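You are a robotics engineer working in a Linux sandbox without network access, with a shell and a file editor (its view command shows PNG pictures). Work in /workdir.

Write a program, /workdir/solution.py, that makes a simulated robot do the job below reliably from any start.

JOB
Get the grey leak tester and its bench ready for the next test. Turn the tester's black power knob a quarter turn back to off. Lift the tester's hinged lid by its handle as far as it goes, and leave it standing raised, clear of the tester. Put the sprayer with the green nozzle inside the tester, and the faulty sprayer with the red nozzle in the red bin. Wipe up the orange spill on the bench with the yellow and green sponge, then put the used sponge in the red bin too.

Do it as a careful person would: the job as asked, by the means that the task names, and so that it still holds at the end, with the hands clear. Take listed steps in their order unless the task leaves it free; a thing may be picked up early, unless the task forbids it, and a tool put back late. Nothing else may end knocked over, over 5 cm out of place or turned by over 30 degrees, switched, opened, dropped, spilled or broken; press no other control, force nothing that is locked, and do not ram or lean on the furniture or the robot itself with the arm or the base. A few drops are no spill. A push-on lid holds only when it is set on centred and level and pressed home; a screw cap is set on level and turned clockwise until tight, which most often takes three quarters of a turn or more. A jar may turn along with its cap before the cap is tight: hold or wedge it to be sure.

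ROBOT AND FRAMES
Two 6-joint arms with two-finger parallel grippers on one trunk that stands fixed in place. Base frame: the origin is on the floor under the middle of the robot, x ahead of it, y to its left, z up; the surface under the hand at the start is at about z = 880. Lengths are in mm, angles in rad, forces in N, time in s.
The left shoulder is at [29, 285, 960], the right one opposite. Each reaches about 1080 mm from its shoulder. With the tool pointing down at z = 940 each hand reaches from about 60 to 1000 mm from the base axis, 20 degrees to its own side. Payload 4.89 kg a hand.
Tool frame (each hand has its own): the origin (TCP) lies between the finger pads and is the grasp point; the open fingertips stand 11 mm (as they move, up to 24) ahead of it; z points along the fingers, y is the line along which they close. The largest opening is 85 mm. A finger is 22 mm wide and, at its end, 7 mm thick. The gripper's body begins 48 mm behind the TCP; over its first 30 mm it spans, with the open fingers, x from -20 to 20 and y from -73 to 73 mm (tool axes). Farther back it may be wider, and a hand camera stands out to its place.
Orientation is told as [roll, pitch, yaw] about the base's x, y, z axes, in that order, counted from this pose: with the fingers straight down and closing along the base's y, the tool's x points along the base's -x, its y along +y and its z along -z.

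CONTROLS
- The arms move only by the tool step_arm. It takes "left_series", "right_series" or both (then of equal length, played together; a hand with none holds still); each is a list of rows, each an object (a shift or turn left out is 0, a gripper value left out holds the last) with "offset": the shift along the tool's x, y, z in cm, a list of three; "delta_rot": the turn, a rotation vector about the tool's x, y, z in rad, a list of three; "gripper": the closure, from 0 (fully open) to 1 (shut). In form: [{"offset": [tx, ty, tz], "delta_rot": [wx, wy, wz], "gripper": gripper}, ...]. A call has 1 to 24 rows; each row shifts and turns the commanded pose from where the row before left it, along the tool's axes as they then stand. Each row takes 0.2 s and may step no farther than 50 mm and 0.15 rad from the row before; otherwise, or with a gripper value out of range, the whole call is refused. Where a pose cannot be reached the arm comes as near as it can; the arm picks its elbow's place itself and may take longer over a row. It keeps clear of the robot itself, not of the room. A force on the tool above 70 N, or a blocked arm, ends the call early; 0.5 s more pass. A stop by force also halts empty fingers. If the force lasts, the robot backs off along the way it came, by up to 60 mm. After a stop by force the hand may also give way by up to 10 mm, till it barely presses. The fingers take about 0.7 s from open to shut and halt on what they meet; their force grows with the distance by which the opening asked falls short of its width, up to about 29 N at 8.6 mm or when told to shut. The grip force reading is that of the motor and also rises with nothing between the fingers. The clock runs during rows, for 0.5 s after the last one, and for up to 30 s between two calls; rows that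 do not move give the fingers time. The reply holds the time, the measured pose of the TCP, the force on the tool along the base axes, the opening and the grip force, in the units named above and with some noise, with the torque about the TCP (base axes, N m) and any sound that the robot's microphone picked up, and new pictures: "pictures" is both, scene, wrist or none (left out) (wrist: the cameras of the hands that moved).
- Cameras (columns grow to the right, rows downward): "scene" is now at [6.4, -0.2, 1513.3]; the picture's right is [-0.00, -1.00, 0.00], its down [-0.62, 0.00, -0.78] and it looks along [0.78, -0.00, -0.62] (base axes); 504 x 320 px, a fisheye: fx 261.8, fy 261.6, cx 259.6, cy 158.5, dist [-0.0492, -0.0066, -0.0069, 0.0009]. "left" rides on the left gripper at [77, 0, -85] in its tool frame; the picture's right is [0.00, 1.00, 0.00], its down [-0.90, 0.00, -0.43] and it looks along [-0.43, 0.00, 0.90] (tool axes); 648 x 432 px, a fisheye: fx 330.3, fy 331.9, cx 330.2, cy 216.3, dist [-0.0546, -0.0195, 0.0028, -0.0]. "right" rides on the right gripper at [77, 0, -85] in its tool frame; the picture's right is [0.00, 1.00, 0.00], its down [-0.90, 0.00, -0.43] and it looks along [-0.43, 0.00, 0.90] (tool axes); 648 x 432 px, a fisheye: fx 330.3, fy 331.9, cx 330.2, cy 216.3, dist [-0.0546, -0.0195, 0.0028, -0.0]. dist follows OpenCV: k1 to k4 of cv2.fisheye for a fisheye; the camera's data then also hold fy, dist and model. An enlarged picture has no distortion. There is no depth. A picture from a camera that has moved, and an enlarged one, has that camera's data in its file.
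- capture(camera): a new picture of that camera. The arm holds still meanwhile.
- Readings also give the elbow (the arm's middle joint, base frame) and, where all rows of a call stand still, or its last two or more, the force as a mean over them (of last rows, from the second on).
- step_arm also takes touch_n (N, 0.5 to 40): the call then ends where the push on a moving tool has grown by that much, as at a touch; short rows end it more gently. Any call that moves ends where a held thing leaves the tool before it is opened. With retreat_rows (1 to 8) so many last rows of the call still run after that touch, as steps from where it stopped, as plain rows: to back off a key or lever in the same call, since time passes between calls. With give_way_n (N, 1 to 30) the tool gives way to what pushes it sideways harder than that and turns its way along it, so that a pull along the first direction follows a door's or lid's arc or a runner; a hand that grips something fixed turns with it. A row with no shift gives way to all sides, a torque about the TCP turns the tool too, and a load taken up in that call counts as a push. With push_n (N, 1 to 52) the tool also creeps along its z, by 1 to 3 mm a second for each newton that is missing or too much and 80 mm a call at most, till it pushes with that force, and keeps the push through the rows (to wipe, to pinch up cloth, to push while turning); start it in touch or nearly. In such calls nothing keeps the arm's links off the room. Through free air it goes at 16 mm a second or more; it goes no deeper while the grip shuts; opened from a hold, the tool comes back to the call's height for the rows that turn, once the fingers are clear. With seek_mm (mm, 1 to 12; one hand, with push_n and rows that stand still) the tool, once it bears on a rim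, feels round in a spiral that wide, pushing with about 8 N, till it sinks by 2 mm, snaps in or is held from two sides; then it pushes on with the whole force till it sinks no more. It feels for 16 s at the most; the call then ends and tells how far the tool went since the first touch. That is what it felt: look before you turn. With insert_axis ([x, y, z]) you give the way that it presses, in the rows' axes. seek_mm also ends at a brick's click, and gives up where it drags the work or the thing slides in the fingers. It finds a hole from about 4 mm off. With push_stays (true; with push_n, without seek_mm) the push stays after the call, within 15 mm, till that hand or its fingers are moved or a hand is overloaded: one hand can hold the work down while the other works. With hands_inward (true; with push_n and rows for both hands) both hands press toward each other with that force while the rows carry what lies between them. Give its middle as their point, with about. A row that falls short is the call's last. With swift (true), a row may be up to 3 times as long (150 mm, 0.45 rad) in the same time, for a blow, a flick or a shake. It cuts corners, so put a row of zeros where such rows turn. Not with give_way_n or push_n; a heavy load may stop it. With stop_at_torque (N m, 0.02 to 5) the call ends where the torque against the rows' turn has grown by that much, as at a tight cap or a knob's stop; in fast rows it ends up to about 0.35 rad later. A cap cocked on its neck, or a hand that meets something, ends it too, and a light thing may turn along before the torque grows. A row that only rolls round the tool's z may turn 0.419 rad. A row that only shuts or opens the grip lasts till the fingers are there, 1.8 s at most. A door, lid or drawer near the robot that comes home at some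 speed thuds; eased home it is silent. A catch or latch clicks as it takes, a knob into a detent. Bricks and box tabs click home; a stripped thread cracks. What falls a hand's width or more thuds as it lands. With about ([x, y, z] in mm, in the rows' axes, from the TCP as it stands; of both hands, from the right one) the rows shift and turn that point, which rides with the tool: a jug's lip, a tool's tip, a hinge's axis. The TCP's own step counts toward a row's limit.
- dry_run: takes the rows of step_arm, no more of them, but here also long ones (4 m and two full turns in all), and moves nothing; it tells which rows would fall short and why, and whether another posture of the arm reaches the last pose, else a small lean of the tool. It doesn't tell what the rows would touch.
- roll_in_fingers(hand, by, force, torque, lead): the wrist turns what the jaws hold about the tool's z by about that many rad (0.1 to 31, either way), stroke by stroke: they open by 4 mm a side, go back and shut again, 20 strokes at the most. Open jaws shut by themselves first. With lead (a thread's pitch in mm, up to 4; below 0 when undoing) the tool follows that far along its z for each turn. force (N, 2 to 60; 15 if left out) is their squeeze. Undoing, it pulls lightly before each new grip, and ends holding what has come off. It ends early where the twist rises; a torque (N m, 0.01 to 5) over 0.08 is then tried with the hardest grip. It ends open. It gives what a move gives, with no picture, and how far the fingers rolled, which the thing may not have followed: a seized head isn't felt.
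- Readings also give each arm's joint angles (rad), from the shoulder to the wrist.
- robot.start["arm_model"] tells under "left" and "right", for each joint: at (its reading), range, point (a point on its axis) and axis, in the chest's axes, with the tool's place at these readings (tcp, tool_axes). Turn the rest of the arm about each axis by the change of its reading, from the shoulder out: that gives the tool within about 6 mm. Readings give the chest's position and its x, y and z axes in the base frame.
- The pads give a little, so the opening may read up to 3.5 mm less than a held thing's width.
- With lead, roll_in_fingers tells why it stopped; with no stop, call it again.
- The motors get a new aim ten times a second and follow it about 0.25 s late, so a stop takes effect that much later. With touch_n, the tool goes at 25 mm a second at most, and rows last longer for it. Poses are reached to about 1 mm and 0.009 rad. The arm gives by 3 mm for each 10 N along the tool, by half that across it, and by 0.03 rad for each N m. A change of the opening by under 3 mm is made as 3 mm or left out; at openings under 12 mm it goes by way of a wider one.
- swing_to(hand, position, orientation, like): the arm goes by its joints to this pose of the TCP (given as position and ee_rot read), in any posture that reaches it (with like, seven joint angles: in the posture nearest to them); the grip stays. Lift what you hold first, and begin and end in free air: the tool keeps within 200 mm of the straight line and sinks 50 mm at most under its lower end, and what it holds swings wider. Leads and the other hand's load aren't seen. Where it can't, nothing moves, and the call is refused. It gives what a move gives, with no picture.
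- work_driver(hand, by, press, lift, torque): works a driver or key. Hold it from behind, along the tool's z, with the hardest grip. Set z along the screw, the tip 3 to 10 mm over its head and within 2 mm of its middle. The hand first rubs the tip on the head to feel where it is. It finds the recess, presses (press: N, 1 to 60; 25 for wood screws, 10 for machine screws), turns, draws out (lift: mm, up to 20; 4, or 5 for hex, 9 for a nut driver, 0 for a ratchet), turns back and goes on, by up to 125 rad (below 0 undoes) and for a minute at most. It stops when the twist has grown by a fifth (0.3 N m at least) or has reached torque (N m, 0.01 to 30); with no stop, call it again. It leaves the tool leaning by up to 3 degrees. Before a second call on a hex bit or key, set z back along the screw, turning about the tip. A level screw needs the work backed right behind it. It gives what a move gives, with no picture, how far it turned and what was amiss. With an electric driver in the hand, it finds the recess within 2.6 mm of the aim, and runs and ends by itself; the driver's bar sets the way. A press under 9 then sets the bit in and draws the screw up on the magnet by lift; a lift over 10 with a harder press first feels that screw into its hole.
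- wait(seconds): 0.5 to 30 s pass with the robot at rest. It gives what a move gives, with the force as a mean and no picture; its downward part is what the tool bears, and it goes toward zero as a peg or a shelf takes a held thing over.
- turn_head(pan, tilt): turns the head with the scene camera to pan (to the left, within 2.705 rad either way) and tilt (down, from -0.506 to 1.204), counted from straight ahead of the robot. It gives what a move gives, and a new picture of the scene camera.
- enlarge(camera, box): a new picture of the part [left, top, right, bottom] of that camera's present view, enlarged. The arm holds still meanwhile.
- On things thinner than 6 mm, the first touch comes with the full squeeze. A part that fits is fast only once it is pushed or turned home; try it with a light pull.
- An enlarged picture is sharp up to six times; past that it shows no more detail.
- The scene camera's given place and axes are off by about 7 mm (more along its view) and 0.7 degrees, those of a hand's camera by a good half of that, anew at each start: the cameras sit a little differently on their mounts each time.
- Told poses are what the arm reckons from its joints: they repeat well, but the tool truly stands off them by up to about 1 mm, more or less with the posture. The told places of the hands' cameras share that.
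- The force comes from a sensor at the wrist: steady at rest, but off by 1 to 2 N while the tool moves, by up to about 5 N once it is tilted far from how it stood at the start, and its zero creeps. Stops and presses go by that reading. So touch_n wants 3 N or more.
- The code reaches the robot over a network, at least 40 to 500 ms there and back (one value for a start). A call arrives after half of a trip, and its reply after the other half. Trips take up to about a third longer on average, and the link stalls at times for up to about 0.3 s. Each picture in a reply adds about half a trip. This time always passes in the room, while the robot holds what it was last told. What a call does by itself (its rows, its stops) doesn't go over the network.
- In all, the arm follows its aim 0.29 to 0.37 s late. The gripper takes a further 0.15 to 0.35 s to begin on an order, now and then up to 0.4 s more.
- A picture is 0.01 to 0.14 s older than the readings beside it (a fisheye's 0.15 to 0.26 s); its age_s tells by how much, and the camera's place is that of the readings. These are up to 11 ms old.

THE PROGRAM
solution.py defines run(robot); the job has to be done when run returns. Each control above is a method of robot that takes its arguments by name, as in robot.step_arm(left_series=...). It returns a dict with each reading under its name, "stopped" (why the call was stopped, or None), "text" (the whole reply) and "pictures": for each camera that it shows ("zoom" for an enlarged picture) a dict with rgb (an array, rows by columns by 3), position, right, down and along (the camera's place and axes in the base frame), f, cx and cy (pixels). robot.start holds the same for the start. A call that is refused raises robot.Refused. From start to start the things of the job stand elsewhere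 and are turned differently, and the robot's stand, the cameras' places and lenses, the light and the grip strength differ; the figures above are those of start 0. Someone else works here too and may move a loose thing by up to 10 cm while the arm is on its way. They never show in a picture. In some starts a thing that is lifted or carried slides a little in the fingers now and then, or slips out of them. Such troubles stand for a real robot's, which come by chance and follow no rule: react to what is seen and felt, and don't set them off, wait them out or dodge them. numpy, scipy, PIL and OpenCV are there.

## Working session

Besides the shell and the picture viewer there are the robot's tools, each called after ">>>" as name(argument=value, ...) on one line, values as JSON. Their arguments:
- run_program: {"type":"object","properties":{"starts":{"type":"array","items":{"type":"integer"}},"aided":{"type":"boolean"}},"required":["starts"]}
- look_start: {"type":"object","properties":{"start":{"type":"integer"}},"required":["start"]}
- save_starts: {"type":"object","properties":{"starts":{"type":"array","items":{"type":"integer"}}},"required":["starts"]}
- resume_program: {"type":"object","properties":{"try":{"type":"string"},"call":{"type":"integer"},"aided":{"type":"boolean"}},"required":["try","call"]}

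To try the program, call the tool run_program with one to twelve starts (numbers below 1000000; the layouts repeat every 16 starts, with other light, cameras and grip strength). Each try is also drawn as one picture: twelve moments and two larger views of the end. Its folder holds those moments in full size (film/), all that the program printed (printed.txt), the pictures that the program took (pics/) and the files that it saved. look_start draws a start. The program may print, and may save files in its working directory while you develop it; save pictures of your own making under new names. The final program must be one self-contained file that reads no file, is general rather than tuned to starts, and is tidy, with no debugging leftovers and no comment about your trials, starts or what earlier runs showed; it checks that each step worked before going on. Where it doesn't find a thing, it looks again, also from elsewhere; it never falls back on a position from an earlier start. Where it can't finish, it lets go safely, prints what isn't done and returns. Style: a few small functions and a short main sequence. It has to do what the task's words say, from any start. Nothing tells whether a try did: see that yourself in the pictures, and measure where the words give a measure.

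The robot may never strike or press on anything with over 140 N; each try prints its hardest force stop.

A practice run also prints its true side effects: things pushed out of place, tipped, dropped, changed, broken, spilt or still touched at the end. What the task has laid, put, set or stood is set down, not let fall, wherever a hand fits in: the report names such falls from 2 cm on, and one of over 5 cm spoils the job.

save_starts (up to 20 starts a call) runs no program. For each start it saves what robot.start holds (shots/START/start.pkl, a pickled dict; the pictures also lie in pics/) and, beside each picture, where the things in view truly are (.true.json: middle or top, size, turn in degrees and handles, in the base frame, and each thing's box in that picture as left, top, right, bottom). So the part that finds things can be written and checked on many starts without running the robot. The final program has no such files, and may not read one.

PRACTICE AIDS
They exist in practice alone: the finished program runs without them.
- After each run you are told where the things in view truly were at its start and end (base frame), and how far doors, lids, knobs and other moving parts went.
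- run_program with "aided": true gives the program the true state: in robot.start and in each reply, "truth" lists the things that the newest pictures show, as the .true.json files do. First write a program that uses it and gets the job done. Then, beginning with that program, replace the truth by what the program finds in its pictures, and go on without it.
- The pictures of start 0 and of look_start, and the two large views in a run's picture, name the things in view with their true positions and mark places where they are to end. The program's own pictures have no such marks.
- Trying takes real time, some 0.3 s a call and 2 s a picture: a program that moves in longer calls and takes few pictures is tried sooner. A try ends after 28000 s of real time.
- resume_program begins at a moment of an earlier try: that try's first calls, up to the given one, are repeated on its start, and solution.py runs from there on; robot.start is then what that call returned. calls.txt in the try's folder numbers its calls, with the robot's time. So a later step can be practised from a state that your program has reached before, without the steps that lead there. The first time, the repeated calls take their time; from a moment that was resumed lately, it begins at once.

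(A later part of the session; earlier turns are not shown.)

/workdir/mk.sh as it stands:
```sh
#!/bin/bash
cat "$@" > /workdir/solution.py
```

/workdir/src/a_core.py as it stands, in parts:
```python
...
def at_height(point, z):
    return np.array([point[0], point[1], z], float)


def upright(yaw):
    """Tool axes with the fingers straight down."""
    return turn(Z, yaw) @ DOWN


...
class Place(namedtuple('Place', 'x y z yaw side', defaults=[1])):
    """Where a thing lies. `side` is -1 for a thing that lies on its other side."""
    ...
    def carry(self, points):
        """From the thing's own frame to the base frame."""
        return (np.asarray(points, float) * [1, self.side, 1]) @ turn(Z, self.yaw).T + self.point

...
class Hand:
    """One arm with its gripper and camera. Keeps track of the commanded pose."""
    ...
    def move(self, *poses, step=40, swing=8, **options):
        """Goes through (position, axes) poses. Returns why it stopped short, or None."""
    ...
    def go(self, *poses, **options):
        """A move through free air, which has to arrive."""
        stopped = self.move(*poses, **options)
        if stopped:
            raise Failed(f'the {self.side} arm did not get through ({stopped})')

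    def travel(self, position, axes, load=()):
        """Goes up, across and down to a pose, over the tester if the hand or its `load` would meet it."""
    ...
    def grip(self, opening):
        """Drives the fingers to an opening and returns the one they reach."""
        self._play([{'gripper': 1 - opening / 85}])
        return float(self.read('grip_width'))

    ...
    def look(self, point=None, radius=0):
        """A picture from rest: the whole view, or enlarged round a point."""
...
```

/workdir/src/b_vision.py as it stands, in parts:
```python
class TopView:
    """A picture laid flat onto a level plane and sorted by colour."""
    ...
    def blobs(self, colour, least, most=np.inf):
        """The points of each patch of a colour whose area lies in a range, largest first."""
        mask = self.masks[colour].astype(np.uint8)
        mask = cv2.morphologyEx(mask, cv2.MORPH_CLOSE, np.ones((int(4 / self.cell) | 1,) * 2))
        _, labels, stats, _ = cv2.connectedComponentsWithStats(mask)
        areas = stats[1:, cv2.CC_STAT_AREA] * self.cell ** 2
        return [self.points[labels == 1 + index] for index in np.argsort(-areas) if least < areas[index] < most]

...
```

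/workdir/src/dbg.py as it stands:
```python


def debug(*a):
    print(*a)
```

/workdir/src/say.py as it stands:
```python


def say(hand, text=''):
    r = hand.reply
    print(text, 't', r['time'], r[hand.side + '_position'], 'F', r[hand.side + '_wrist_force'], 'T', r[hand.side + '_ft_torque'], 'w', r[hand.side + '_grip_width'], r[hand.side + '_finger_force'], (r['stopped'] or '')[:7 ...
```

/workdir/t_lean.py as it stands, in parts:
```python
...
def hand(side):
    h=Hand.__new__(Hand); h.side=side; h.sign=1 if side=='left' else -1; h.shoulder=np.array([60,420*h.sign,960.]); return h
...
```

View /workdir/v/b.png

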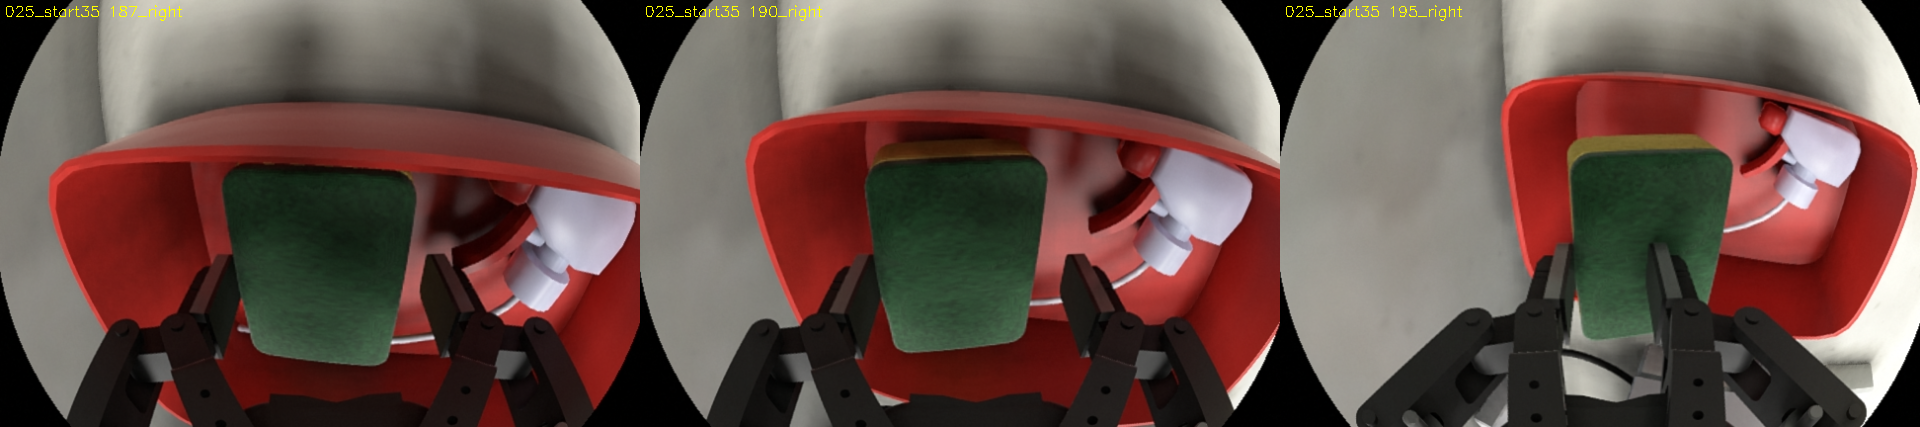

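```bash
cd /workdir && cat > src/x2.py <<'EOF'

def area(hand,box):
    view = TopView(hand.look(), box.point + 20 * Z, 300, 1.5)
    return [len(b)*2.25 for b in view.blobs('sponge',1000)]
def run(robot):
    right = Hand(robot, 'right')
    box=Place(936.2,-151.7,880,0)
    position,axes=box.carry([32, -8, 42]), upright(box.yaw + 90)
    for i in range(4):
        right.travel(at_height(position,1030),axes)
        a=area(right,box); print(a)
        if max(a)<12000: break
        right.move((position, axes), step=4, touch_n=4); say(right,'low'); right.look()
        right.grip(30); say(right,'grip'); right.look()
        right.go((right.position+10*Z,axes))
        right.grip(75)
EOF
./mk.sh src/a_core.py src/dbg.py src/b_vision.py src/c_steps.py src/say.py src/x2.py
```

```text
(no output)
```

>>> resume_program(try="019_start35", call=152)

```text
start 35: the program ran to its end; ended at 320 s after 17 calls; force stops 0; side effects: none; picture: runs/026_start35/film.png
truly, at the start (base frame, mm): tester power switch middle [698.0, 335.0, 944.0], turned to 90.0 degrees (shut 0.0, open 90.0); tester lid middle [855.0, 220.0, 1109.0], turned to -0.0 degrees (shut 0.0, open 100.0); green tipped sprayer middle [546.0, 61.0, 891.0], turned -95.0 degrees; red tipped sprayer middle [489.0, 325.0, 891.0], turned -90.0 degrees; red reject bin top [935.0, -150.0, 883.0], turned -90.0 degrees; sponge middle [720.0, -178.0, 896.0]
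truly, at the end (base frame, mm): tester power switch middle [698.0, 335.0, 944.0], turned to -0.0 degrees (shut 0.0, open 90.0); tester lid middle [991.0, 220.0, 1233.0], turned to 100.0 degrees (shut 0.0, open 100.0); green tipped sprayer middle [885.0, 226.0, 943.0], turned -126.0 degrees; red tipped sprayer middle [936.0, -148.0, 895.0], turned 174.0 degrees; red reject bin top [934.0, -150.0, 883.0], turned -90.0 degrees; sponge middle [972.0, -158.0, 900.0]; red reject bin middle [934.0, -150.0, 920.0], turned -90.0 degrees; sprayer trigger middle [904.0, -177.0, 896.0], turned to -0.0 degrees (shut 0.0, open 20.0); ink pad middle [970.0, -380.0, 888.0], turned -90.0 degrees; sprayer trigger middle [896.0, 184.0, 944.0], turned to -0.0 degrees (shut 0.0, open 20.0)
truly, parts that move: tester power switch turns from 0 (shut) to 90 (open) degrees: 90 at the start, -0 to 90 on the way, -0 at the end; tester lid turns from 0 (shut) to 100 (open) degrees: -0 at the start, -0 to 100 on the way, 100 at the end; sprayer trigger turns from 0 (shut) to 20 (open) degrees: -0 at the start, -0 to -0 on the way, -0 at the end; sprayer trigger turns from 0 (shut) to 20 (open) degrees: -0 at the start, -0 to -0 on the way, -0 at the end; sprayer trigger turns from 0 (shut) to 20 (open) degrees: -0 at the start, -0 to -0 on the way, -0 at the end; sprayer trigger turns from 0 (shut) to 20 (open) degrees: -0 at the start, -0 to -0 on the way, -0 at the end; sprayer trigger turns from 0 (shut) to 20 (open) degrees: -0 at the start, -0 to -0 on the way, -0 at the end; sprayer trigger turns from 0 (shut) to 20 (open) degrees: -0 at the start, -0 to -0 on the way, -0 at the end
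[34528.5]
low t 308.7 [968.3, -159.6, 922.4] F [-1.3, -0.1, 0.0] T [0.0, -0.13, 0.02] w 75.2 0.0 
grip t 312.8 [967.3, -159.4, 925.2] F [-3.4, 0.2, 5.7] T [-0.06, -0.1, 0.0] w 31.7 7.2 
[6192.0]
```

>>> resume_program(try="023_start35", call=153)

```text
start 35: the program ran to its end; ended at 318 s after 17 calls; force stops 0; side effects: none; picture: runs/027_start35/film.png
truly, at the start (base frame, mm): tester power switch middle [698.0, 335.0, 944.0], turned to 90.0 degrees (shut 0.0, open 90.0); tester lid middle [855.0, 220.0, 1109.0], turned to -0.0 degrees (shut 0.0, open 100.0); green tipped sprayer middle [546.0, 61.0, 891.0], turned -95.0 degrees; red tipped sprayer middle [489.0, 325.0, 891.0], turned -90.0 degrees; red reject bin top [935.0, -150.0, 883.0], turned -90.0 degrees; sponge middle [720.0, -178.0, 896.0]
truly, at the end (base frame, mm): tester power switch middle [698.0, 335.0, 944.0], turned to -0.0 degrees (shut 0.0, open 90.0); tester lid middle [991.0, 220.0, 1233.0], turned to 100.0 degrees (shut 0.0, open 100.0); green tipped sprayer middle [885.0, 226.0, 943.0], turned -126.0 degrees; red tipped sprayer middle [935.0, -148.0, 895.0], turned 175.0 degrees; red reject bin top [934.0, -150.0, 883.0], turned -90.0 degrees; sponge middle [972.0, -158.0, 900.0]; red reject bin middle [934.0, -150.0, 920.0], turned -90.0 degrees; sprayer trigger middle [904.0, -178.0, 896.0], turned to -0.0 degrees (shut 0.0, open 20.0); ink pad middle [970.0, -380.0, 888.0], turned -90.0 degrees; sprayer trigger middle [896.0, 184.0, 944.0], turned to -0.0 degrees (shut 0.0, open 20.0)
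truly, parts that move: tester power switch turns from 0 (shut) to 90 (open) degrees: 90 at the start, -0 to 90 on the way, -0 at the end; tester lid turns from 0 (shut) to 100 (open) degrees: -0 at the start, -0 to 100 on the way, 100 at the end; top drawer slides from 0 (shut) to 420 (open) mm: 0 at the start, 0 to 0 on the way, 0 at the end; sprayer trigger turns from 0 (shut) to 20 (open) degrees: -0 at the start, -0 to -0 on the way, -0 at the end; test button slides from 0 (shut) to 4 (open) mm: -0 at the start, -0 to -0 on the way, -0 at the end; sprayer trigger turns from 0 (shut) to 20 (open) degrees: -0 at the start, -0 to -0 on the way, -0 at the end; sprayer trigger turns from 0 (shut) to 20 (open) degrees: -0 at the start, -0 to -0 on the way, -0 at the end
[35282.25]
low t 307.5 [968.2, -159.2, 921.8] F [-0.7, 0.1, -0.2] T [0.01, -0.09, 0.01] w 74.9 0.0 
grip t 310.6 [967.5, -159.0, 926.2] F [-3.5, -0.4, 5.1] T [0.05, -0.1, 0.01] w 32.3 6.9 
[6196.5]
```

```bash
cd /workdir && cat b.sh && cat src/a_core.py
```

```text
#!/bin/bash
cd /workdir; cat src/a_core.py src/dbg.py src/b_vision.py src/c_steps.py > solution.py; python -m pyflakes solution.py 2>/dev/null; python -c "import solution"
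"""Gets the leak tester and its bench ready for the next test.

Lengths are in mm, angles in degrees, forces in N, all in the robot's base frame.
"""
from collections import namedtuple
from contextlib import suppress

import cv2
import numpy as np
from scipy.optimize import least_squares
from scipy.spatial.transform import Rotation

BENCH = 880.0
OVER_BENCH, OVER_TESTER, LOOKOUT = 1030.0, 1200.0, 1320.0
TRIES = 5
X, Y, Z = np.eye(3)
DOWN = np.diag([-1.0, 1.0, -1.0])


class Failed(Exception):
    """A step could not be done."""


class Slipped(Exception):
    """The held thing left the fingers."""


# ---------------------------------------------------------------- geometry

def turn(axis, degrees):
    return Rotation.from_rotvec(np.radians(degrees) * np.asarray(axis)).as_matrix()


def wrap(degrees, period=360):
    return (degrees + period / 2) % period - period / 2


def bearing(vector):
    return np.degrees(np.arctan2(vector[1], vector[0]))


def norm(vector):
    return float(np.linalg.norm(vector))


def at_height(point, z):
    return np.array([point[0], point[1], z], float)


def upright(yaw):
    """Tool axes with the fingers straight down."""
    return turn(Z, yaw) @ DOWN


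def leaning(axes, direction, degrees):
    """Tool axes tilted so that the fingertips swing toward a compass direction."""
    return turn(turn(Z, direction) @ Y, -degrees) @ axes


def prism(outline, low, high):
    return np.array([[x, y, z] for x, y in outline for z in (low, high)], float)


def rounded(length, width, radius, x=0.0, y=0.0):
    """Outline of a rectangle with round corners."""
    angles = np.radians(np.arange(7.5, 360, 15))
    circle = np.c_[np.cos(angles), np.sin(angles)]
    return np.sign(circle) * (np.array([length, width]) / 2 - radius) + radius * circle + [x, y]


def disc(radius, x=0.0, y=0.0):
    return rounded(2 * radius, 2 * radius, radius, x, y)


class Place(namedtuple('Place', 'x y z yaw side', defaults=[1])):
    """Where a thing lies. `side` is -1 for a thing that lies on its other side."""

    @property
    def point(self):
        return np.array(self[:3], float)

    def carry(self, points):
        """From the thing's own frame to the base frame."""
        return (np.asarray(points, float) * [1, self.side, 1]) @ turn(Z, self.yaw).T + self.point

    def offset(self, x, y, z=0, yaw=0, side=1):
        return Place(*self.carry([x, y, z]), self.yaw + yaw, side)

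    def gap(self, points, length, width):
        """How far points lie outside a rectangle round this place, seen from above."""
        local = (np.asarray(points) - self.point) @ turn(Z, self.yaw)
        return np.max(np.abs(local[..., :2]) - [length / 2, width / 2], -1)

    def same_as(self, other, period):
        return norm(self.point - other.point) < 6 and abs(wrap(self.yaw - other.yaw, period)) < 6


# ---------------------------------------------------------------- arms

class Hand:
    """One arm with its gripper and camera. Keeps track of the commanded pose."""

    def __init__(self, robot, side):
        self.robot, self.side, self.reply = robot, side, robot.start
        self.sign = 1 if side == 'left' else -1
        self.shoulder = np.add(robot.start['chest position'], robot.start['arm_model'][side]['point'][0])
        self.position, self.axes = self.measured()
        self.camera_shift = np.zeros(3)
        self.first_view = self.look(), self.position, self.axes
        self.chamber = None
        self.taken_from = None

    def read(self, name):
        return np.array(self.reply[f'{self.side}_{name}'], float)

    def measured(self):
        return self.read('position'), Rotation.from_euler('xyz', self.read('ee_rot')).as_matrix() @ DOWN

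    def heading(self, point):
        """Direction of the arm's plane when the wrist is over this point."""
        arm = point[:2] - self.shoulder[:2]
        return bearing(arm) + self.sign * np.degrees(np.arcsin(min(1, 127 / norm(arm))))

    def twist(self, position, axes):
        """How far the wrist's roll is from the middle of its range in this pose."""
        return abs(self._unwound(position, axes)[6] - self.heading(position))

    def reaches(self, position, axes):
        """Whether the elbow is still bent a little in this pose."""
        wrist = position - 242 * axes[:, 2]
        across = turn(Z, self.heading(wrist)) @ Y
        link = np.cross(across, axes[:, 2])
        arm = wrist + 100 * link / norm(link) - self.shoulder
        return norm(arm - across * (arm @ across)) < 806

    def within_reach(self, position, axes):
        """The pose, with the fingers leaning outward as far as the arm needs to get there."""
        leans = (leaning(axes, bearing(position - self.shoulder), lean) for lean in np.arange(0, 60, 0.5))
        return position, next((lean for lean in leans if self.reaches(position, lean)), axes)

    def _unwound(self, position, axes):
        """A pose as position, lean and a yaw that lies within the wrist's range."""
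        lean = np.cross(-Z, axes[:, 2])
        lean *= np.degrees(np.arccos(np.clip(-axes[2, 2], -1, 1))) / max(norm(lean), 1e-9)
        heading = self.heading(position)
        yaw = heading + wrap(bearing(-(turn(lean, -1) @ axes)[:, 0]) - heading)
        return np.r_[position, lean, yaw]

    def _divided(self, poses, step, swing):
        """The way from the commanded pose through the poses, in short steps."""
        corners = [self._unwound(*pose) for pose in [(self.position, self.axes), *poses]]
        for start, end in zip(corners, corners[1:]):
            way = end - start
            count = int(max(norm(way[:3]) / step, (norm(way[3:6]) + abs(way[6])) / swing) - 1e-3) + 1
            for pose in np.linspace(start, end, count + 1)[1:]:
                yield pose[:3], turn(pose[3:6], 1) @ upright(pose[6])

    def _play(self, rows, **options):
        self.reply = self.robot.step_arm(**{f'{self.side}_series': rows}, **options)
        if self.reply['stopped']:
            self.position, self.axes = self.measured()
            if 'left the tool' in self.reply['stopped']:
                debug('SLIPPED', self.side, self.position, self.reply['time'])
                raise Slipped('the held thing left the fingers')
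        return self.reply['stopped']

    def move(self, *poses, step=40, swing=8, **options):
        """Goes through (position, axes) poses. Returns why it stopped short, or None."""
        way = [self.within_reach(*pose) for pose in self._divided(poses, step, swing)]
        way = list(self._divided(way, step, swing))
        for first in range(0, len(way), 24):
            rows = []
            for position, axes in way[first:first + 24]:
                rows.append({'offset': (self.axes.T @ (position - self.position) / 10).tolist(),
                             'delta_rot': Rotation.from_matrix(self.axes.T @ axes).as_rotvec().tolist()})
                self.position, self.axes = position, axes
            if self._play(rows, **options):
                return self.reply['stopped']
            if norm(self.read('position') - self.position) > 14:
                debug('SHORT', self.side, self.position, self.read('position'), self.reply['text'][:300])
                self.position, self.axes = self.measured()
                return 'it fell short'
        return None

    def go(self, *poses, **options):
        """A move through free air, which has to arrive."""
        stopped = self.move(*poses, **options)
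        if stopped:
            raise Failed(f'the {self.side} arm did not get through ({stopped})')

    def travel(self, position, axes, load=()):
        """Goes up, across and down to a pose, over the tester if the hand or its `load` would meet it."""
        outline = np.vstack([prism(disc(75), -60, 0), [100, 0, -100], *load])
        height = OVER_BENCH
        for point, way in self._divided([(position, axes)], 20, 5):
            if self.chamber and self.chamber.gap(point + outline @ way.T, 240, 310).min() < 15:
                height = OVER_TESTER
        if norm((position - self.position)[:2]) < 25 and np.trace(self.axes.T @ axes) > 2.8:
            height = BENCH
        self.go((at_height(self.position, max(height, self.position[2])), self.axes),
                (at_height(position, max(height, position[2])), axes), (position, axes))

    def park(self):
        """Folds the arm up and back, out of the other arm's way."""
        self.travel(np.array([460, 360 * self.sign, 1580]), leaning(upright(0), 10 * self.sign, 80))

    def grip(self, opening):
        """Drives the fingers to an opening and returns the one they reach."""
        self._play([{'gripper': 1 - opening / 85}])
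        return float(self.read('grip_width'))

    def holds(self, least):
        """Whether the fingers press on something at least this wide."""
        return self.read('grip_width') > least and self.read('finger_force') > 4

    def look(self, point=None, radius=0):
        """A picture from rest: the whole view, or enlarged round a point."""
        self.reply = self.robot.wait(seconds=0.5)
        self.position, self.axes = self.measured()
        if point is None:
            picture = self.robot.capture(camera=self.side)['pictures'][self.side]
        else:
            picture = self.robot.enlarge(camera=self.side, box=self._box(point, radius))['pictures']['zoom']
        return dict(picture, position=picture['position'] + self.axes @ self.camera_shift)

    def _box(self, point, radius):
        """The part of the camera's present view that shows the surroundings of a point."""
        camera, position, axes = self.first_view
        point = position + axes @ self.axes.T @ (point - self.position)
        rows, columns = camera['rgb'].shape[:2]
        half = min(camera['f'] * np.arctan(radius / norm(point - camera['position'])), rows / 2 - 1)
        middle = np.clip(project(camera, point), half, [columns - 1 - half, rows - 1 - half])
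        return [int(value) for value in np.r_[middle - half, middle + half]]

    def calibrate(self, tester):
        """Corrects the camera's told place by where it sees the open fingertips against the bright bench."""
        backdrops = []
        for spot in tester.carry([[-215, -290, 0], [-170, -350, 0], [-195, -410, 0]]):
            self.travel(at_height(spot, OVER_BENCH), upright(0))
            backdrops.append(self.look()['rgb'].max(2))
        camera, position, axes = self.first_view
        corners = np.array([[11, -46, 11], [11, 46, 11], [-11, -42.6, 11], [-11, 42.6, 11]])
        tips = project(camera, position + corners[:2] @ axes.T)
        seen = np.transpose([fingertip_edges(np.max(backdrops, 0), *tip) for tip in zip(tips, (1, -1))]).ravel()

        def misfit(shift):
            pixels = project(camera, position + (corners - shift) @ axes.T)
            return np.r_[np.r_[pixels[:2, 1], pixels[2:, 0]] - seen, 0.05 * shift]

        fit = least_squares(misfit, np.zeros(3))
        debug('calibrate', self.side, fit.x.round(2), fit.fun[:4].round(2))
        if norm(fit.x) < 14:
            self.camera_shift = fit.x


# ---------------------------------------------------------------- vision

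def project(picture, points):
    """Pixels at which a camera sees points."""
    offsets = np.asarray(points, float) - picture['position']
    x, y, z = (offsets @ picture[name] for name in ('right', 'down', 'along'))
    if picture.get('model') == 'fisheye':
        radius = np.hypot(x, y) + 1e-9
        angle = np.arctan2(radius, z)
        scale = angle * np.polyval([*picture['dist'][::-1], 1], angle ** 2) / radius
    else:
        scale = 1 / np.maximum(z, 1e-3)
    return np.stack([picture['cx'] + picture['f'] * x * scale,
                     picture['cy'] + picture.get('fy', picture['f']) * y * scale], -1)


def fingertip_edges(brightness, tip, inward):
    """Top row and innermost column of the dark fingertip near the pixel `tip`."""
    zoom, left, top = 4, int(tip[0]) - 45 + 5 * inward, int(tip[1]) - 35
    window = brightness[top:top + 105, left:left + 90].astype(np.float32)
    window = cv2.resize(cv2.GaussianBlur(window, (0, 0), 0.7), None, fx=zoom, fy=zoom, interpolation=cv2.INTER_CUBIC)
    dark = window < np.percentile(window, [15, 80]).mean() + 10
    _, labels, stats, _ = cv2.connectedComponentsWithStats(dark.astype(np.uint8))
    rows, columns = np.nonzero(labels == 1 + np.argmax(stats[1:, cv2.CC_STAT_AREA]))
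    columns = columns[rows < rows.min() + 50 * zoom]
    inner = columns.max() + 1 if inward > 0 else columns.min()
    return top + rows.min() / zoom - 0.5, left + inner / zoom - 0.5
```

```bash
cd /workdir && cat src/b_vision.py && cat src/dbg.py
```

```text
class TopView:
    """A picture laid flat onto a level plane and sorted by colour."""

    def __init__(self, picture, middle, half, cell):
        self.eye, self.cell = picture['position'], cell
        self.corner = np.asarray(middle, float) - [half, half, 0]
        steps = np.arange(int(2 * half / cell)) * cell
        self.points = self.corner + np.stack([*np.meshgrid(steps, steps), np.zeros((len(steps),) * 2)], -1)
        pixels = project(picture, self.points).astype(np.float32)
        rgb = cv2.GaussianBlur(picture['rgb'].astype(np.float32), (0, 0), 0.7) / bench_colour(picture['rgb'])
        rgb = cv2.remap(rgb, pixels[..., 0], pixels[..., 1], cv2.INTER_LINEAR)
        hue, saturation, value = cv2.split(cv2.cvtColor(rgb, cv2.COLOR_RGB2HSV))

        def tint(low, high, least):
            return ((hue - low) % 360 < high - low) & (saturation > least) & (value > 0.13)

        self.masks = {'red': tint(-22, 14, 0.36), 'orange': tint(16, 41, 0.22), 'green': tint(90, 168, 0.28),
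                      'sponge': tint(42, 168, 0.28), 'blue': tint(205, 250, 0.42)}
        coloured = np.any(list(self.masks.values()), 0)
        self.masks['pale'] = tint(200, 285, 0.05) & ~coloured & (value > 0.55)
        self.masks['black'] = (value < 0.36) & (value > 0) & ~coloured
        self.in_picture = value > 0
        self.open = self.in_picture & ~self.masks['black']

    def blobs(self, colour, least, most=np.inf):
        """The points of each patch of a colour whose area lies in a range, largest first."""
        mask = self.masks[colour].astype(np.uint8)
        mask = cv2.morphologyEx(mask, cv2.MORPH_CLOSE, np.ones((int(4 / self.cell) | 1,) * 2))
        _, labels, stats, _ = cv2.connectedComponentsWithStats(mask)
        areas = stats[1:, cv2.CC_STAT_AREA] * self.cell ** 2
        return [self.points[labels == 1 + index] for index in np.argsort(-areas) if least < areas[index] < most]

    def flatten(self, points):
        """Where points appear on the plane."""
        rays = points - self.eye
        return self.eye + rays * ((self.corner[2] - self.eye[2]) / rays[:, 2:])

    def overlap(self, parts, place):
        """How well the outlines of convex coloured parts match the picture, from 0 to 1."""
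        scores = []
        for colour, solids in parts.items():
            outlines = [(self.flatten(place.carry(solid)) - self.corner)[:, :2] / self.cell for solid in solids]
            outlines = [cv2.convexHull(np.int32(16 * outline)) for outline in outlines]
            zones = np.zeros(self.open.shape, np.uint8)
            cv2.polylines(zones, outlines, True, 2, int(14 / self.cell), shift=4)
            for outline in outlines:
                cv2.fillConvexPoly(zones, outline, 1, shift=4)
            _, inside, around = np.bincount(zones[self.masks[colour]], minlength=3)
            whole = np.count_nonzero(zones == 1)
            seen = np.count_nonzero((zones == 1) & (self.open | self.masks[colour]))
            scores.append(2 * inside / (max(seen, 0.6 * whole) + inside + around + 1))
        return float(np.mean(scores))


def bench_colour(rgb):
    """The colour of the light grey bench top, which fills much of every picture."""
    pixels = rgb[::4, ::4].reshape(-1, 3).astype(np.float32)
    pixels = pixels[pixels.min(1) > 0.7 * pixels.max(1)]
    level = pixels.sum(1)
    low, high = np.percentile(level, [55, 90])
    return np.median(pixels[(level >= low) & (level <= high)], 0)


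# A thing is known by its convex parts, listed by colour. The first colour is searched for in patches
# with an area in `patch`. `period` is the turn after which the thing looks the same.
Thing = namedtuple('Thing', 'name parts patch radius period sides least_match')


def sprayer(colour):
    """A sprayer on its side, from the middle of its collar: x to the top of the head, y to the nozzle."""
    nozzle = prism([(53, 33), (50, 22), (35, 23), (33, 27), (34, 33), (38, 37.5), (46, 36)], 8.5, 17)
    trigger = [prism([(30, 21.5), (25, 16), (11, 23), (16, 27)], 5, 16),
               prism([(11, 23), (16, 27), (-2, 37), (2, 43)], 5, 16)]
    head = prism([(54, 17), (53, -30), (50, -35), (44, -38), (30, -37), (14, -30), (13, -14), (18, 7), (35, 20)], 3, 24)
    collar = np.array([turn(Z, -12) @ [x, y, z] + 2 * X for y, z in disc(16, 0, 12.5) for x in (-8, 8)])
    neck = prism([(13, -13), (19, 6), (10, 8), (6, -12)], 8, 20)
    return Thing(f'sprayer with the {colour} nozzle', {colour: [nozzle, *trigger], 'pale': [head, collar, neck]},
                 (120, 2200), 75, 360, (1, -1), 0.74)


# The tester's frame has its origin on the bench under the blue button, with x toward the hinge.
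KNOB_PARTS = [prism(disc(19), 51, 56), prism(rounded(47, 12, 1), 56, 77)]
KNOB_AT, CHAMBER_AT, HINGE_AT = np.array([[0, 75, 0], [160, -40, 52], [277, -40, 234]])
HANDLE, LID_STOP = np.array([-210, 0, 35]), 100
TESTER = Thing('tester', {'blue': [prism(disc(14), 51, 61)], 'green': [prism(disc(7.5, -4, -100), 51, 57)],
                          'black': [part + KNOB_AT for part in KNOB_PARTS]}, (300, 1800), 140, 360, (1,), 0.55)
KNOB = Thing('power knob', {'black': KNOB_PARTS}, (700, 4000), 50, 180, (1,), 0.7)
GREEN_SPRAYER, RED_SPRAYER = sprayer('green'), sprayer('red')
BIN = Thing('red bin', {'red': [np.vstack([prism(rounded(240, 150, 22), 77, 80), prism(rounded(228, 134, 18), 1, 3)])]},
            (12000, 120000), 190, 180, (1,), 0.8)
SPONGE = Thing('sponge', {'sponge': [prism(rounded(90, 60, 7), 1, 30)]}, (3000, 14000), 90, 180, (1,), 0.86)


def refine(view, thing, place):
    """Pattern search for the best match near a place."""
    match = view.overlap(thing.parts, place)
    pivot = np.vstack([solid.mean(0) for solids in thing.parts.values() for solid in solids]).mean(0) * [1, 1, 0]
    step = 8 * view.cell
    while step > 0.3 * view.cell:
        trials = []
        for way in (step, -step):
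            turned = place._replace(yaw=place.yaw + way * 120 / thing.radius)
            x, y, _ = turned.point + place.carry(pivot) - turned.carry(pivot)
            trials += [place._replace(x=place.x + way), place._replace(y=place.y + way), turned._replace(x=x, y=y)]
        best = max((view.overlap(thing.parts, trial), trial) for trial in trials)
        if best[0] > match:
            match, place = best
        else:
            step /= 2
    return match, place


def matches(picture, thing, middle, half):
    """Likely places of a thing that rests at the height of `middle`, within `half` of it, best first."""
    colour, solids = next(iter(thing.parts.items()))
    key = np.vstack([solid.mean(0) for solid in solids]).mean(0)
    found = []
    for blob in TopView(picture, middle + key * Z, half, max(1, half / 330)).blobs(colour, *thing.patch)[:8]:
        x, y, _ = blob.mean(0)
        view = TopView(picture, blob.mean(0), 1.2 * thing.radius, thing.radius / 110)
        trials = [Place(0, 0, 0, yaw, side) for yaw in range(-90, thing.period - 90, 10) for side in thing.sides]
        trials = [Place(*([x, y, middle[2]] - trial.carry(key * [1, 1, 0])), *trial[3:]) for trial in trials]
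        match, place = refine(view, thing, max(trials, key=lambda trial: view.overlap(thing.parts, trial)))
        found.append((match, place._replace(yaw=wrap(place.yaw, thing.period))))
    found.sort(reverse=True)
    debug('match', thing.name, half, [round(m, 2) for m, _ in found], found and np.round(found[0][1], 1).tolist())
    return found


def examine(hand, thing, point):
    """The place of a thing near a point, from an enlarged picture, or None."""
    half = 1.5 * thing.radius
    found = matches(hand.look(point, half), thing, point, half)
    return found[0][1] if found and found[0][0] > thing.least_match else None


def lookouts(hand):
    """Brings the hand to one place after another from which it sees the bench, the nearest first."""
    spots = [np.array([x, y * hand.sign, LOOKOUT]) for x, y in ((340, 200), (440, -60), (480, 420), (540, 120))]
    for spot in spots:
        hand.travel(spot, upright(0))
        yield hand.look()


def find(hand, thing):
    """Searches the bench for a thing."""
    for picture in lookouts(hand):
        for _, guess in matches(picture, thing, np.array([650, -50, BENCH]), 650)[:5]:
            place = examine(hand, thing, guess.point)
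            if place:
                return place
    raise Failed(f'the {thing.name} was not found')


def debug(*a):
    print(*a)
```

```bash
cd /workdir && cat src/c_steps.py
```

```text
# ---------------------------------------------------------------- the tester

def find_tester(hand):
    """Finds the tester, then measures it from close by."""
    tester = find(hand, TESTER)
    hand.chamber = tester.offset(*CHAMBER_AT)
    hand.calibrate(tester)
    for _ in range(TRIES):
        over_panel(hand, tester)
        seen = examine(hand, TESTER, tester.point)
        if seen:
            return seen
        tester = find(hand, TESTER)
    raise Failed('the tester could not be measured')


def over_panel(hand, tester):
    hand.travel(tester.carry([-22, 0, 180]), upright(tester.yaw))


def knob_is_off(hand, tester):
    """Whether the knob's blade lies along the panel."""
    over_panel(hand, tester)
    hand.grip(85)
    knob = examine(hand, KNOB, tester.carry(KNOB_AT))
    return knob is not None and abs(wrap(knob.yaw - tester.yaw - 90, 180)) < 12


def switch_off(hand, tester):
    """Turns the knob back to its stop, with the hand leaning away from the chamber's wall."""
    axes = leaning(upright(tester.yaw), tester.yaw, 25)
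    grasp = tester.carry(KNOB_AT + 74 * Z) - 16 * axes[:, 2]
    clear = grasp - 70 * axes[:, 2]
    for _ in range(TRIES):
        hand.travel(clear, axes)
        hand.grip(34)
        if not hand.move((grasp, axes), step=8, touch_n=8) and 8 < hand.grip(0) < 16:
            hand.move((grasp, axes @ turn(Z, -86)), swing=4)
            hand.move((grasp, axes @ turn(Z, -96)), swing=1.7, stop_at_torque=0.3)
            debug('knob', hand.reply['text'][-200:].split('\n')[-2:], hand.read('wrist_force'))
        hand.grip(26)
        hand.go((clear, hand.axes), step=20)
        if knob_is_off(hand, tester):
            return
    raise Failed('the knob did not turn to off')


def lid_pose(tester, angle, point, pitch, ahead):
    """The pose that brings a point `ahead` of the TCP to a point of the lid, with the fingers `pitch` below level."""
    axes = leaning(upright(tester.yaw + 90), tester.yaw, 90 - pitch)
    return tester.carry(HINGE_AT + turn(Y, angle) @ point) - ahead * axes[:, 2], axes


def lift_by_handle(hand, tester):
    """Swings the lid up by its handle as far as the arm reaches. Returns the lid's angle."""
    def on_handle(angle, gap=0):
        return lid_pose(tester, angle, HANDLE, max(45, angle - 10), 15 + gap)

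    hand.travel(*on_handle(0, 70))
    hand.grip(34)
    angle = 0
    if not hand.move(on_handle(0), step=8, touch_n=8) and 8 < hand.grip(0) < 16:
        arc = [angle for angle in range(2, LID_STOP, 2) if all(hand.reaches(*on_handle(angle, gap)) for gap in (0, 65))]
        hand.go(*map(on_handle, arc), step=10)
        debug('lid', arc[-1], hand.read('wrist_force'), hand.read('grip_width'))
        angle = arc[-1] if hand.holds(8) else 0
    hand.grip(24)
    hand.go((hand.position - 65 * hand.axes[:, 2], hand.axes), step=15)
    return angle


def ease_to_stop(hand, tester, angle):
    """Eases the raised lid on to its stop with a fingertip behind the handle. Returns whether it got there."""
    def on_face(angle):
        return lid_pose(tester, angle, [-205, 0, -10], 10, 24)

    position, axes = on_face(angle - 8)
    back = turn(Z, tester.yaw) @ -X
    hand.go((hand.position + 60 * back, hand.axes))
    hand.grip(0)
    hand.go((position + 70 * back + 30 * Z, axes), (position, axes))
    hand.move(*map(on_face, range(angle - 6, LID_STOP - 3, 2)), step=8, touch_n=14)
    debug('push', hand.read('wrist_force'), hand.reply['stopped'])
    stopped = hand.move(on_face(LID_STOP + 6), step=3, touch_n=8)
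    miss = norm(hand.position - on_face(LID_STOP)[0])
    debug('stop', miss, hand.read('wrist_force'), hand.reply['stopped'])
    hand.go((hand.position + 170 * back, axes))
    hand.grip(85)
    return bool(stopped) and miss < 12


def raise_lid(hand, tester):
    for _ in range(TRIES):
        angle = lift_by_handle(hand, tester)
        if angle and ease_to_stop(hand, tester, angle):
            return
    raise Failed('the lid did not come up to its stop')


# ---------------------------------------------------------------- taking and putting

# Where the fingers take a thing, how wide they come down round it, and the opening they are then asked for.
Grasp = namedtuple('Grasp', 'position axes opening squeeze')
SPRAYER_OUTLINE = np.array([[54, -41, 0], [54, 38, 0], [-82, 144, 0], [-50, 60, 0]])


def fingertips_at(hand, point, axes, opening):
    """A pose within reach with the lower fingertip at the height of a point between them."""
    _, axes = hand.within_reach(point + 75 * Z, axes)
    return point - 23 * axes[:, 2] + Z * (np.abs(axes[2, :2]) @ [11, opening / 2 + 7]), axes


def collar_grasp(hand, place):
    """Takes a sprayer across its collar, clear of the trigger, with the camera over its head if the wrist allows."""
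    point, yaw = place.carry([-8.5, 1.8, 2]), place.yaw - 12 * place.side
    axes = upright(yaw + 180) if hand.twist(point, upright(yaw + 180)) < 140 else upright(yaw)
    return Grasp(*fingertips_at(hand, point, axes, 36), 36, 0)


def sponge_grasp(hand, place, box):
    """Takes the sponge across its width, leaning away from the bin if that is close."""
    point = place.carry([0, 0, 8])
    axes = min(upright(place.yaw), upright(place.yaw + 180), key=lambda axes: hand.twist(point, axes))
    knuckles = point + prism(rounded(28, 140, 1), -50, -50) @ axes.T
    lean = np.clip(8 - box.gap(knuckles, 240, 150).min(), 0, 16)
    return Grasp(*fingertips_at(hand, point, leaning(axes, bearing(box.point - point), lean), 30), 74, 30)


def take(hand, thing, grasp_of):
    """Finds a thing, follows it if it is moved, and lifts it. Returns where it lay and the grasp."""
    hand.grip(85)
    place = find(hand, thing)
    for _ in range(2 * TRIES):
        grasp = grasp_of(place)
        hand.travel(grasp.position + 50 * Z, grasp.axes)
        expected, place = place, examine(hand, thing, place.point)
        if place and place.same_as(expected, thing.period):
            grasp = grasp_of(place)
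            if close_on(hand, grasp):
                return place, grasp
        place = place or find(hand, thing)
    raise Failed(f'the {thing.name} could not be taken')


def close_on(hand, grasp):
    """Comes down, grips and rises again. Returns whether the thing came along."""
    above = grasp.position + 50 * Z, grasp.axes
    hand.travel(*above)
    hand.grip(grasp.opening)
    hand.move((grasp.position, grasp.axes), step=4, touch_n=6)
    debug('down', (hand.position - grasp.position).round(1), hand.reply['stopped'])
    if hand.position[2] < grasp.position[2] + 5:
        hand.grip(grasp.squeeze)
        debug('grip', hand.read('grip_width'), hand.read('finger_force'), hand.reply['time'])
        if not hand.holds(26):
            hand.grip(grasp.opening)
    hand.taken_from = grasp
    hand.go(above, step=15)
    if not hand.holds(26):
        hand.grip(85)
    return hand.holds(26)


def set_down(hand, position, axes, slack):
    """Lowers the held thing by feel and lets go. If it lands over `slack` too high, lifts it again and returns False."""
    above = hand.position, axes
    for _ in range(2):
        if hand.position[2] > position[2] + 4:
            hand.move((position - 12 * Z, axes), step=4, touch_n=4)
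            debug('lower', (hand.position - position).round(1), hand.read('wrist_force'), hand.read('ft_torque'), hand.read('grip_width'))
    rests = hand.position[2] < position[2] + slack
    if rests:
        hand.grip(hand.taken_from.opening + 1)
    hand.go(above, step=15)
    return rests


def put_back(hand, load=()):
    """Sets the held thing down where it was taken."""
    position, axes, _, _ = hand.taken_from
    hand.travel(position + 60 * Z, axes, load)
    set_down(hand, position, axes, 60)


def shows_in(hand, colour, holder, length, width):
    """Whether the hand's camera sees a patch of this colour in the bin or chamber below."""
    view = TopView(hand.look(), holder.point + 20 * Z, 200, 1.5)
    gaps = [holder.gap(blob.mean(0), length, width) for blob in view.blobs(colour, 120, 20000)]
    debug('shows', colour, np.round(gaps), [len(blob) * 2.25 for blob in view.blobs(colour, 120, 20000)])
    return min(gaps, default=1) < 0


def moved_with(grasp, place, target):
    """The hand's pose once the thing that it took at `place` lies at `target`."""
    rotation = turn(Z, target.yaw - place.yaw)
    return target.point + rotation @ (grasp.position - place.point), rotation @ grasp.axes


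def load_of(grasp, place):
    """A held sprayer's outline in the tool's frame."""
    return (place.carry(SPRAYER_OUTLINE) - grasp.position) @ grasp.axes


def sprayer_into_tester(hand):
    """Lays the green sprayer along the chamber."""
    chamber = hand.chamber
    for _ in range(TRIES):
        try:
            place, grasp = take(hand, GREEN_SPRAYER, lambda place: collar_grasp(hand, place))
            targets = [chamber.offset(8 * way, -48 * way * place.side, 0, 90 - 90 * way - 33 * place.side) for way in (1, -1)]
            position, axes = min((moved_with(grasp, place, target) for target in targets), key=lambda pose: hand.twist(*pose))
            hand.travel(position + 90 * Z, axes, load_of(grasp, place))
            if not set_down(hand, position, axes, 18):
                put_back(hand, load_of(grasp, place))
                continue
        except Slipped:
            hand.travel(chamber.carry([30, 0, 130]), upright(chamber.yaw + 60))
        if shows_in(hand, 'green', chamber, 200, 280):
            return
    raise Failed('the green sprayer did not get into the tester')


def bin_below(hand, box):
    """Measures the bin from above, past what the hand holds; searches for it if it is no longer near `box`."""
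    view = TopView(hand.look(), box.point + 60 * Z, 230, 1.7)
    view.open &= ~view.masks['pale'] & ~view.masks['sponge']
    match, seen = refine(view, BIN, box)
    debug('bin below', round(match, 2), np.round(seen, 1))
    return seen if match > 0.86 else find(hand, BIN)


def facing_away(hand, box):
    """The bin's place with its x toward the end that is farther from the arm."""
    heading = hand.heading(box.point)
    return box._replace(yaw=heading + wrap(box.yaw - heading, 180))


def hover_over_bin(hand, box, pose_in, load=()):
    """Brings the hand above its pose in the bin, following the bin if it is moved. Returns the bin's place."""
    for _ in range(TRIES):
        position, axes = pose_in(facing_away(hand, box))
        hand.travel(at_height(position, OVER_BENCH), axes, load)
        expected, box = box, bin_below(hand, box)
        if box.same_as(expected, 180):
            break
    return facing_away(hand, box)


def sprayer_into_bin(hand, box):
    """Lays the red sprayer corner to corner in the bin, head first. Returns the bin's place."""
    def pose_in(box):
        position, axes = moved_with(grasp, place, box.offset(-54, -4 * place.side, 3, -102 * place.side))
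        return position + 8 * Z, leaning(axes, box.yaw, 10)

    for _ in range(TRIES):
        try:
            place, grasp = take(hand, RED_SPRAYER, lambda place: collar_grasp(hand, place))
            load = load_of(grasp, place)
            hand.travel(at_height(box.point - 320 * X, OVER_BENCH), grasp.axes, load)
            box = hover_over_bin(hand, box, pose_in, load)
            if not set_down(hand, *pose_in(box), 18):
                put_back(hand, load)
                continue
        except Slipped:
            pass
        box = look_into_bin(hand, box)
        if shows_in(hand, 'pale', box, 226, 131):
            return box
    raise Failed('the red sprayer did not get into the bin')


def look_into_bin(hand, box):
    hand.travel(at_height(box.carry([-30, 0, 0]), 1080), upright(90))
    hand.grip(85)
    return facing_away(hand, bin_below(hand, box))


# ---------------------------------------------------------------- the spill

def find_spill(hand):
    """The points of the largest orange patch on the bench."""
    for picture in lookouts(hand):
        for blob in TopView(picture, [650, -50, BENCH], 650, 2).blobs('orange', 2000, 40000)[:1]:
            spill = spill_near(hand, blob.mean(0))
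            if len(spill):
                return spill
    raise Failed('the spill was not found')


def spill_near(hand, middle):
    """The orange points round a spot of the bench, seen from above."""
    hand.travel(at_height(middle + 35 * X, 1200), upright(0))
    view = TopView(hand.look(middle, 150), middle, 140, 1)
    blobs = view.blobs('orange', 10)
    debug('spill', [(len(blob), blob.mean(0).round()) for blob in blobs])
    return np.vstack([np.empty((0, 3)), *blobs])


def wipe_over(hand, spill):
    """Presses the sponge on the bench beside the spill and draws it to and fro across it, lane by lane."""
    (near, right, _), (far, left, _) = spill.min(0), spill.max(0)
    reach = max(0, (far - near) / 2 - 25)
    lanes = (near + far) / 2 + np.linspace(-reach, reach, 2 + int(reach / 25))
    ends, axes = (left + 45, right - 45), upright(0)
    start = np.array([lanes.mean(), ends[0], BENCH + 22])
    hand.travel(start + 35 * Z, axes)
    hand.move((start, axes), step=2, touch_n=6)
    debug('press', hand.position, hand.read('wrist_force'))
    strokes = [np.array([x, y, hand.position[2]]) for x in [lanes.mean(), *lanes] for y in (*ends, ends[0])]
    hand.go(*[(point, axes) for point in strokes], step=12)
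    debug('wiped', hand.position, hand.read('wrist_force'))


def wipe_spill(hand, box):
    spill = find_spill(hand)
    middle = spill.mean(0)
    for _ in range(2 * TRIES):
        try:
            if not hand.holds(26):
                take(hand, SPONGE, lambda place: sponge_grasp(hand, place, box))
            wipe_over(hand, spill)
            spill = spill_near(hand, middle)
        except Slipped:
            continue
        if not len(spill):
            return
    raise Failed('some of the spill is left')


def sponge_into_bin(hand, box):
    """Sets the sponge down in the far half of the bin, beside the sprayer's tube."""
    def pose_in(box):
        return box.carry([32, -8, 40]), upright(box.yaw + 90)

    for _ in range(TRIES):
        try:
            if not hand.holds(26):
                take(hand, SPONGE, lambda place: sponge_grasp(hand, place, box))
            box = hover_over_bin(hand, box, pose_in)
            if not set_down(hand, *pose_in(box), 45):
                put_back(hand)
                continue
        except Slipped:
            pass
        box = look_into_bin(hand, box)
        if shows_in(hand, 'sponge', box, 226, 131):
            return
    raise Failed('the sponge did not get into the bin')


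# ---------------------------------------------------------------- the job

STEPS = ('switching the tester off', 'raising the lid', 'putting the green sprayer in the tester',
         'putting the red sprayer in the bin', 'wiping up the spill', 'putting the sponge in the bin')


def do_steps(left, right):
    """Works through the job and yields after each of the STEPS."""
    right.park()
    tester = find_tester(left)
    left.chamber = right.chamber = tester.offset(*CHAMBER_AT)
    yield switch_off(left, tester)
    yield raise_lid(left, tester)
    yield sprayer_into_tester(left)
    left.park()
    right.calibrate(tester)
    box = sprayer_into_bin(right, find(right, BIN))
    yield
    yield wipe_spill(right, box)
    yield sponge_into_bin(right, box)


def withdraw(hand):
    """Sets down what the hand carries, lets go of anything else and parks it."""
    with suppress(Failed, Slipped, hand.robot.Refused):
        if hand.taken_from and hand.holds(26):
            put_back(hand)
        elif hand.holds(8):
            hand.grip(26)
            hand.move((hand.position - 65 * hand.axes[:, 2], hand.axes), step=15)
    with suppress(Failed, Slipped, hand.robot.Refused):
        hand.park()


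def run(robot):
    hands = Hand(robot, 'left'), Hand(robot, 'right')
    undone = list(STEPS)
    try:
        for _ in do_steps(*hands):
            undone.pop(0)
    except (Failed, Slipped, robot.Refused) as trouble:
        print(f'Stopped: {trouble}. Not done: {", ".join(undone)}.')
    for hand in hands:
        withdraw(hand)
```

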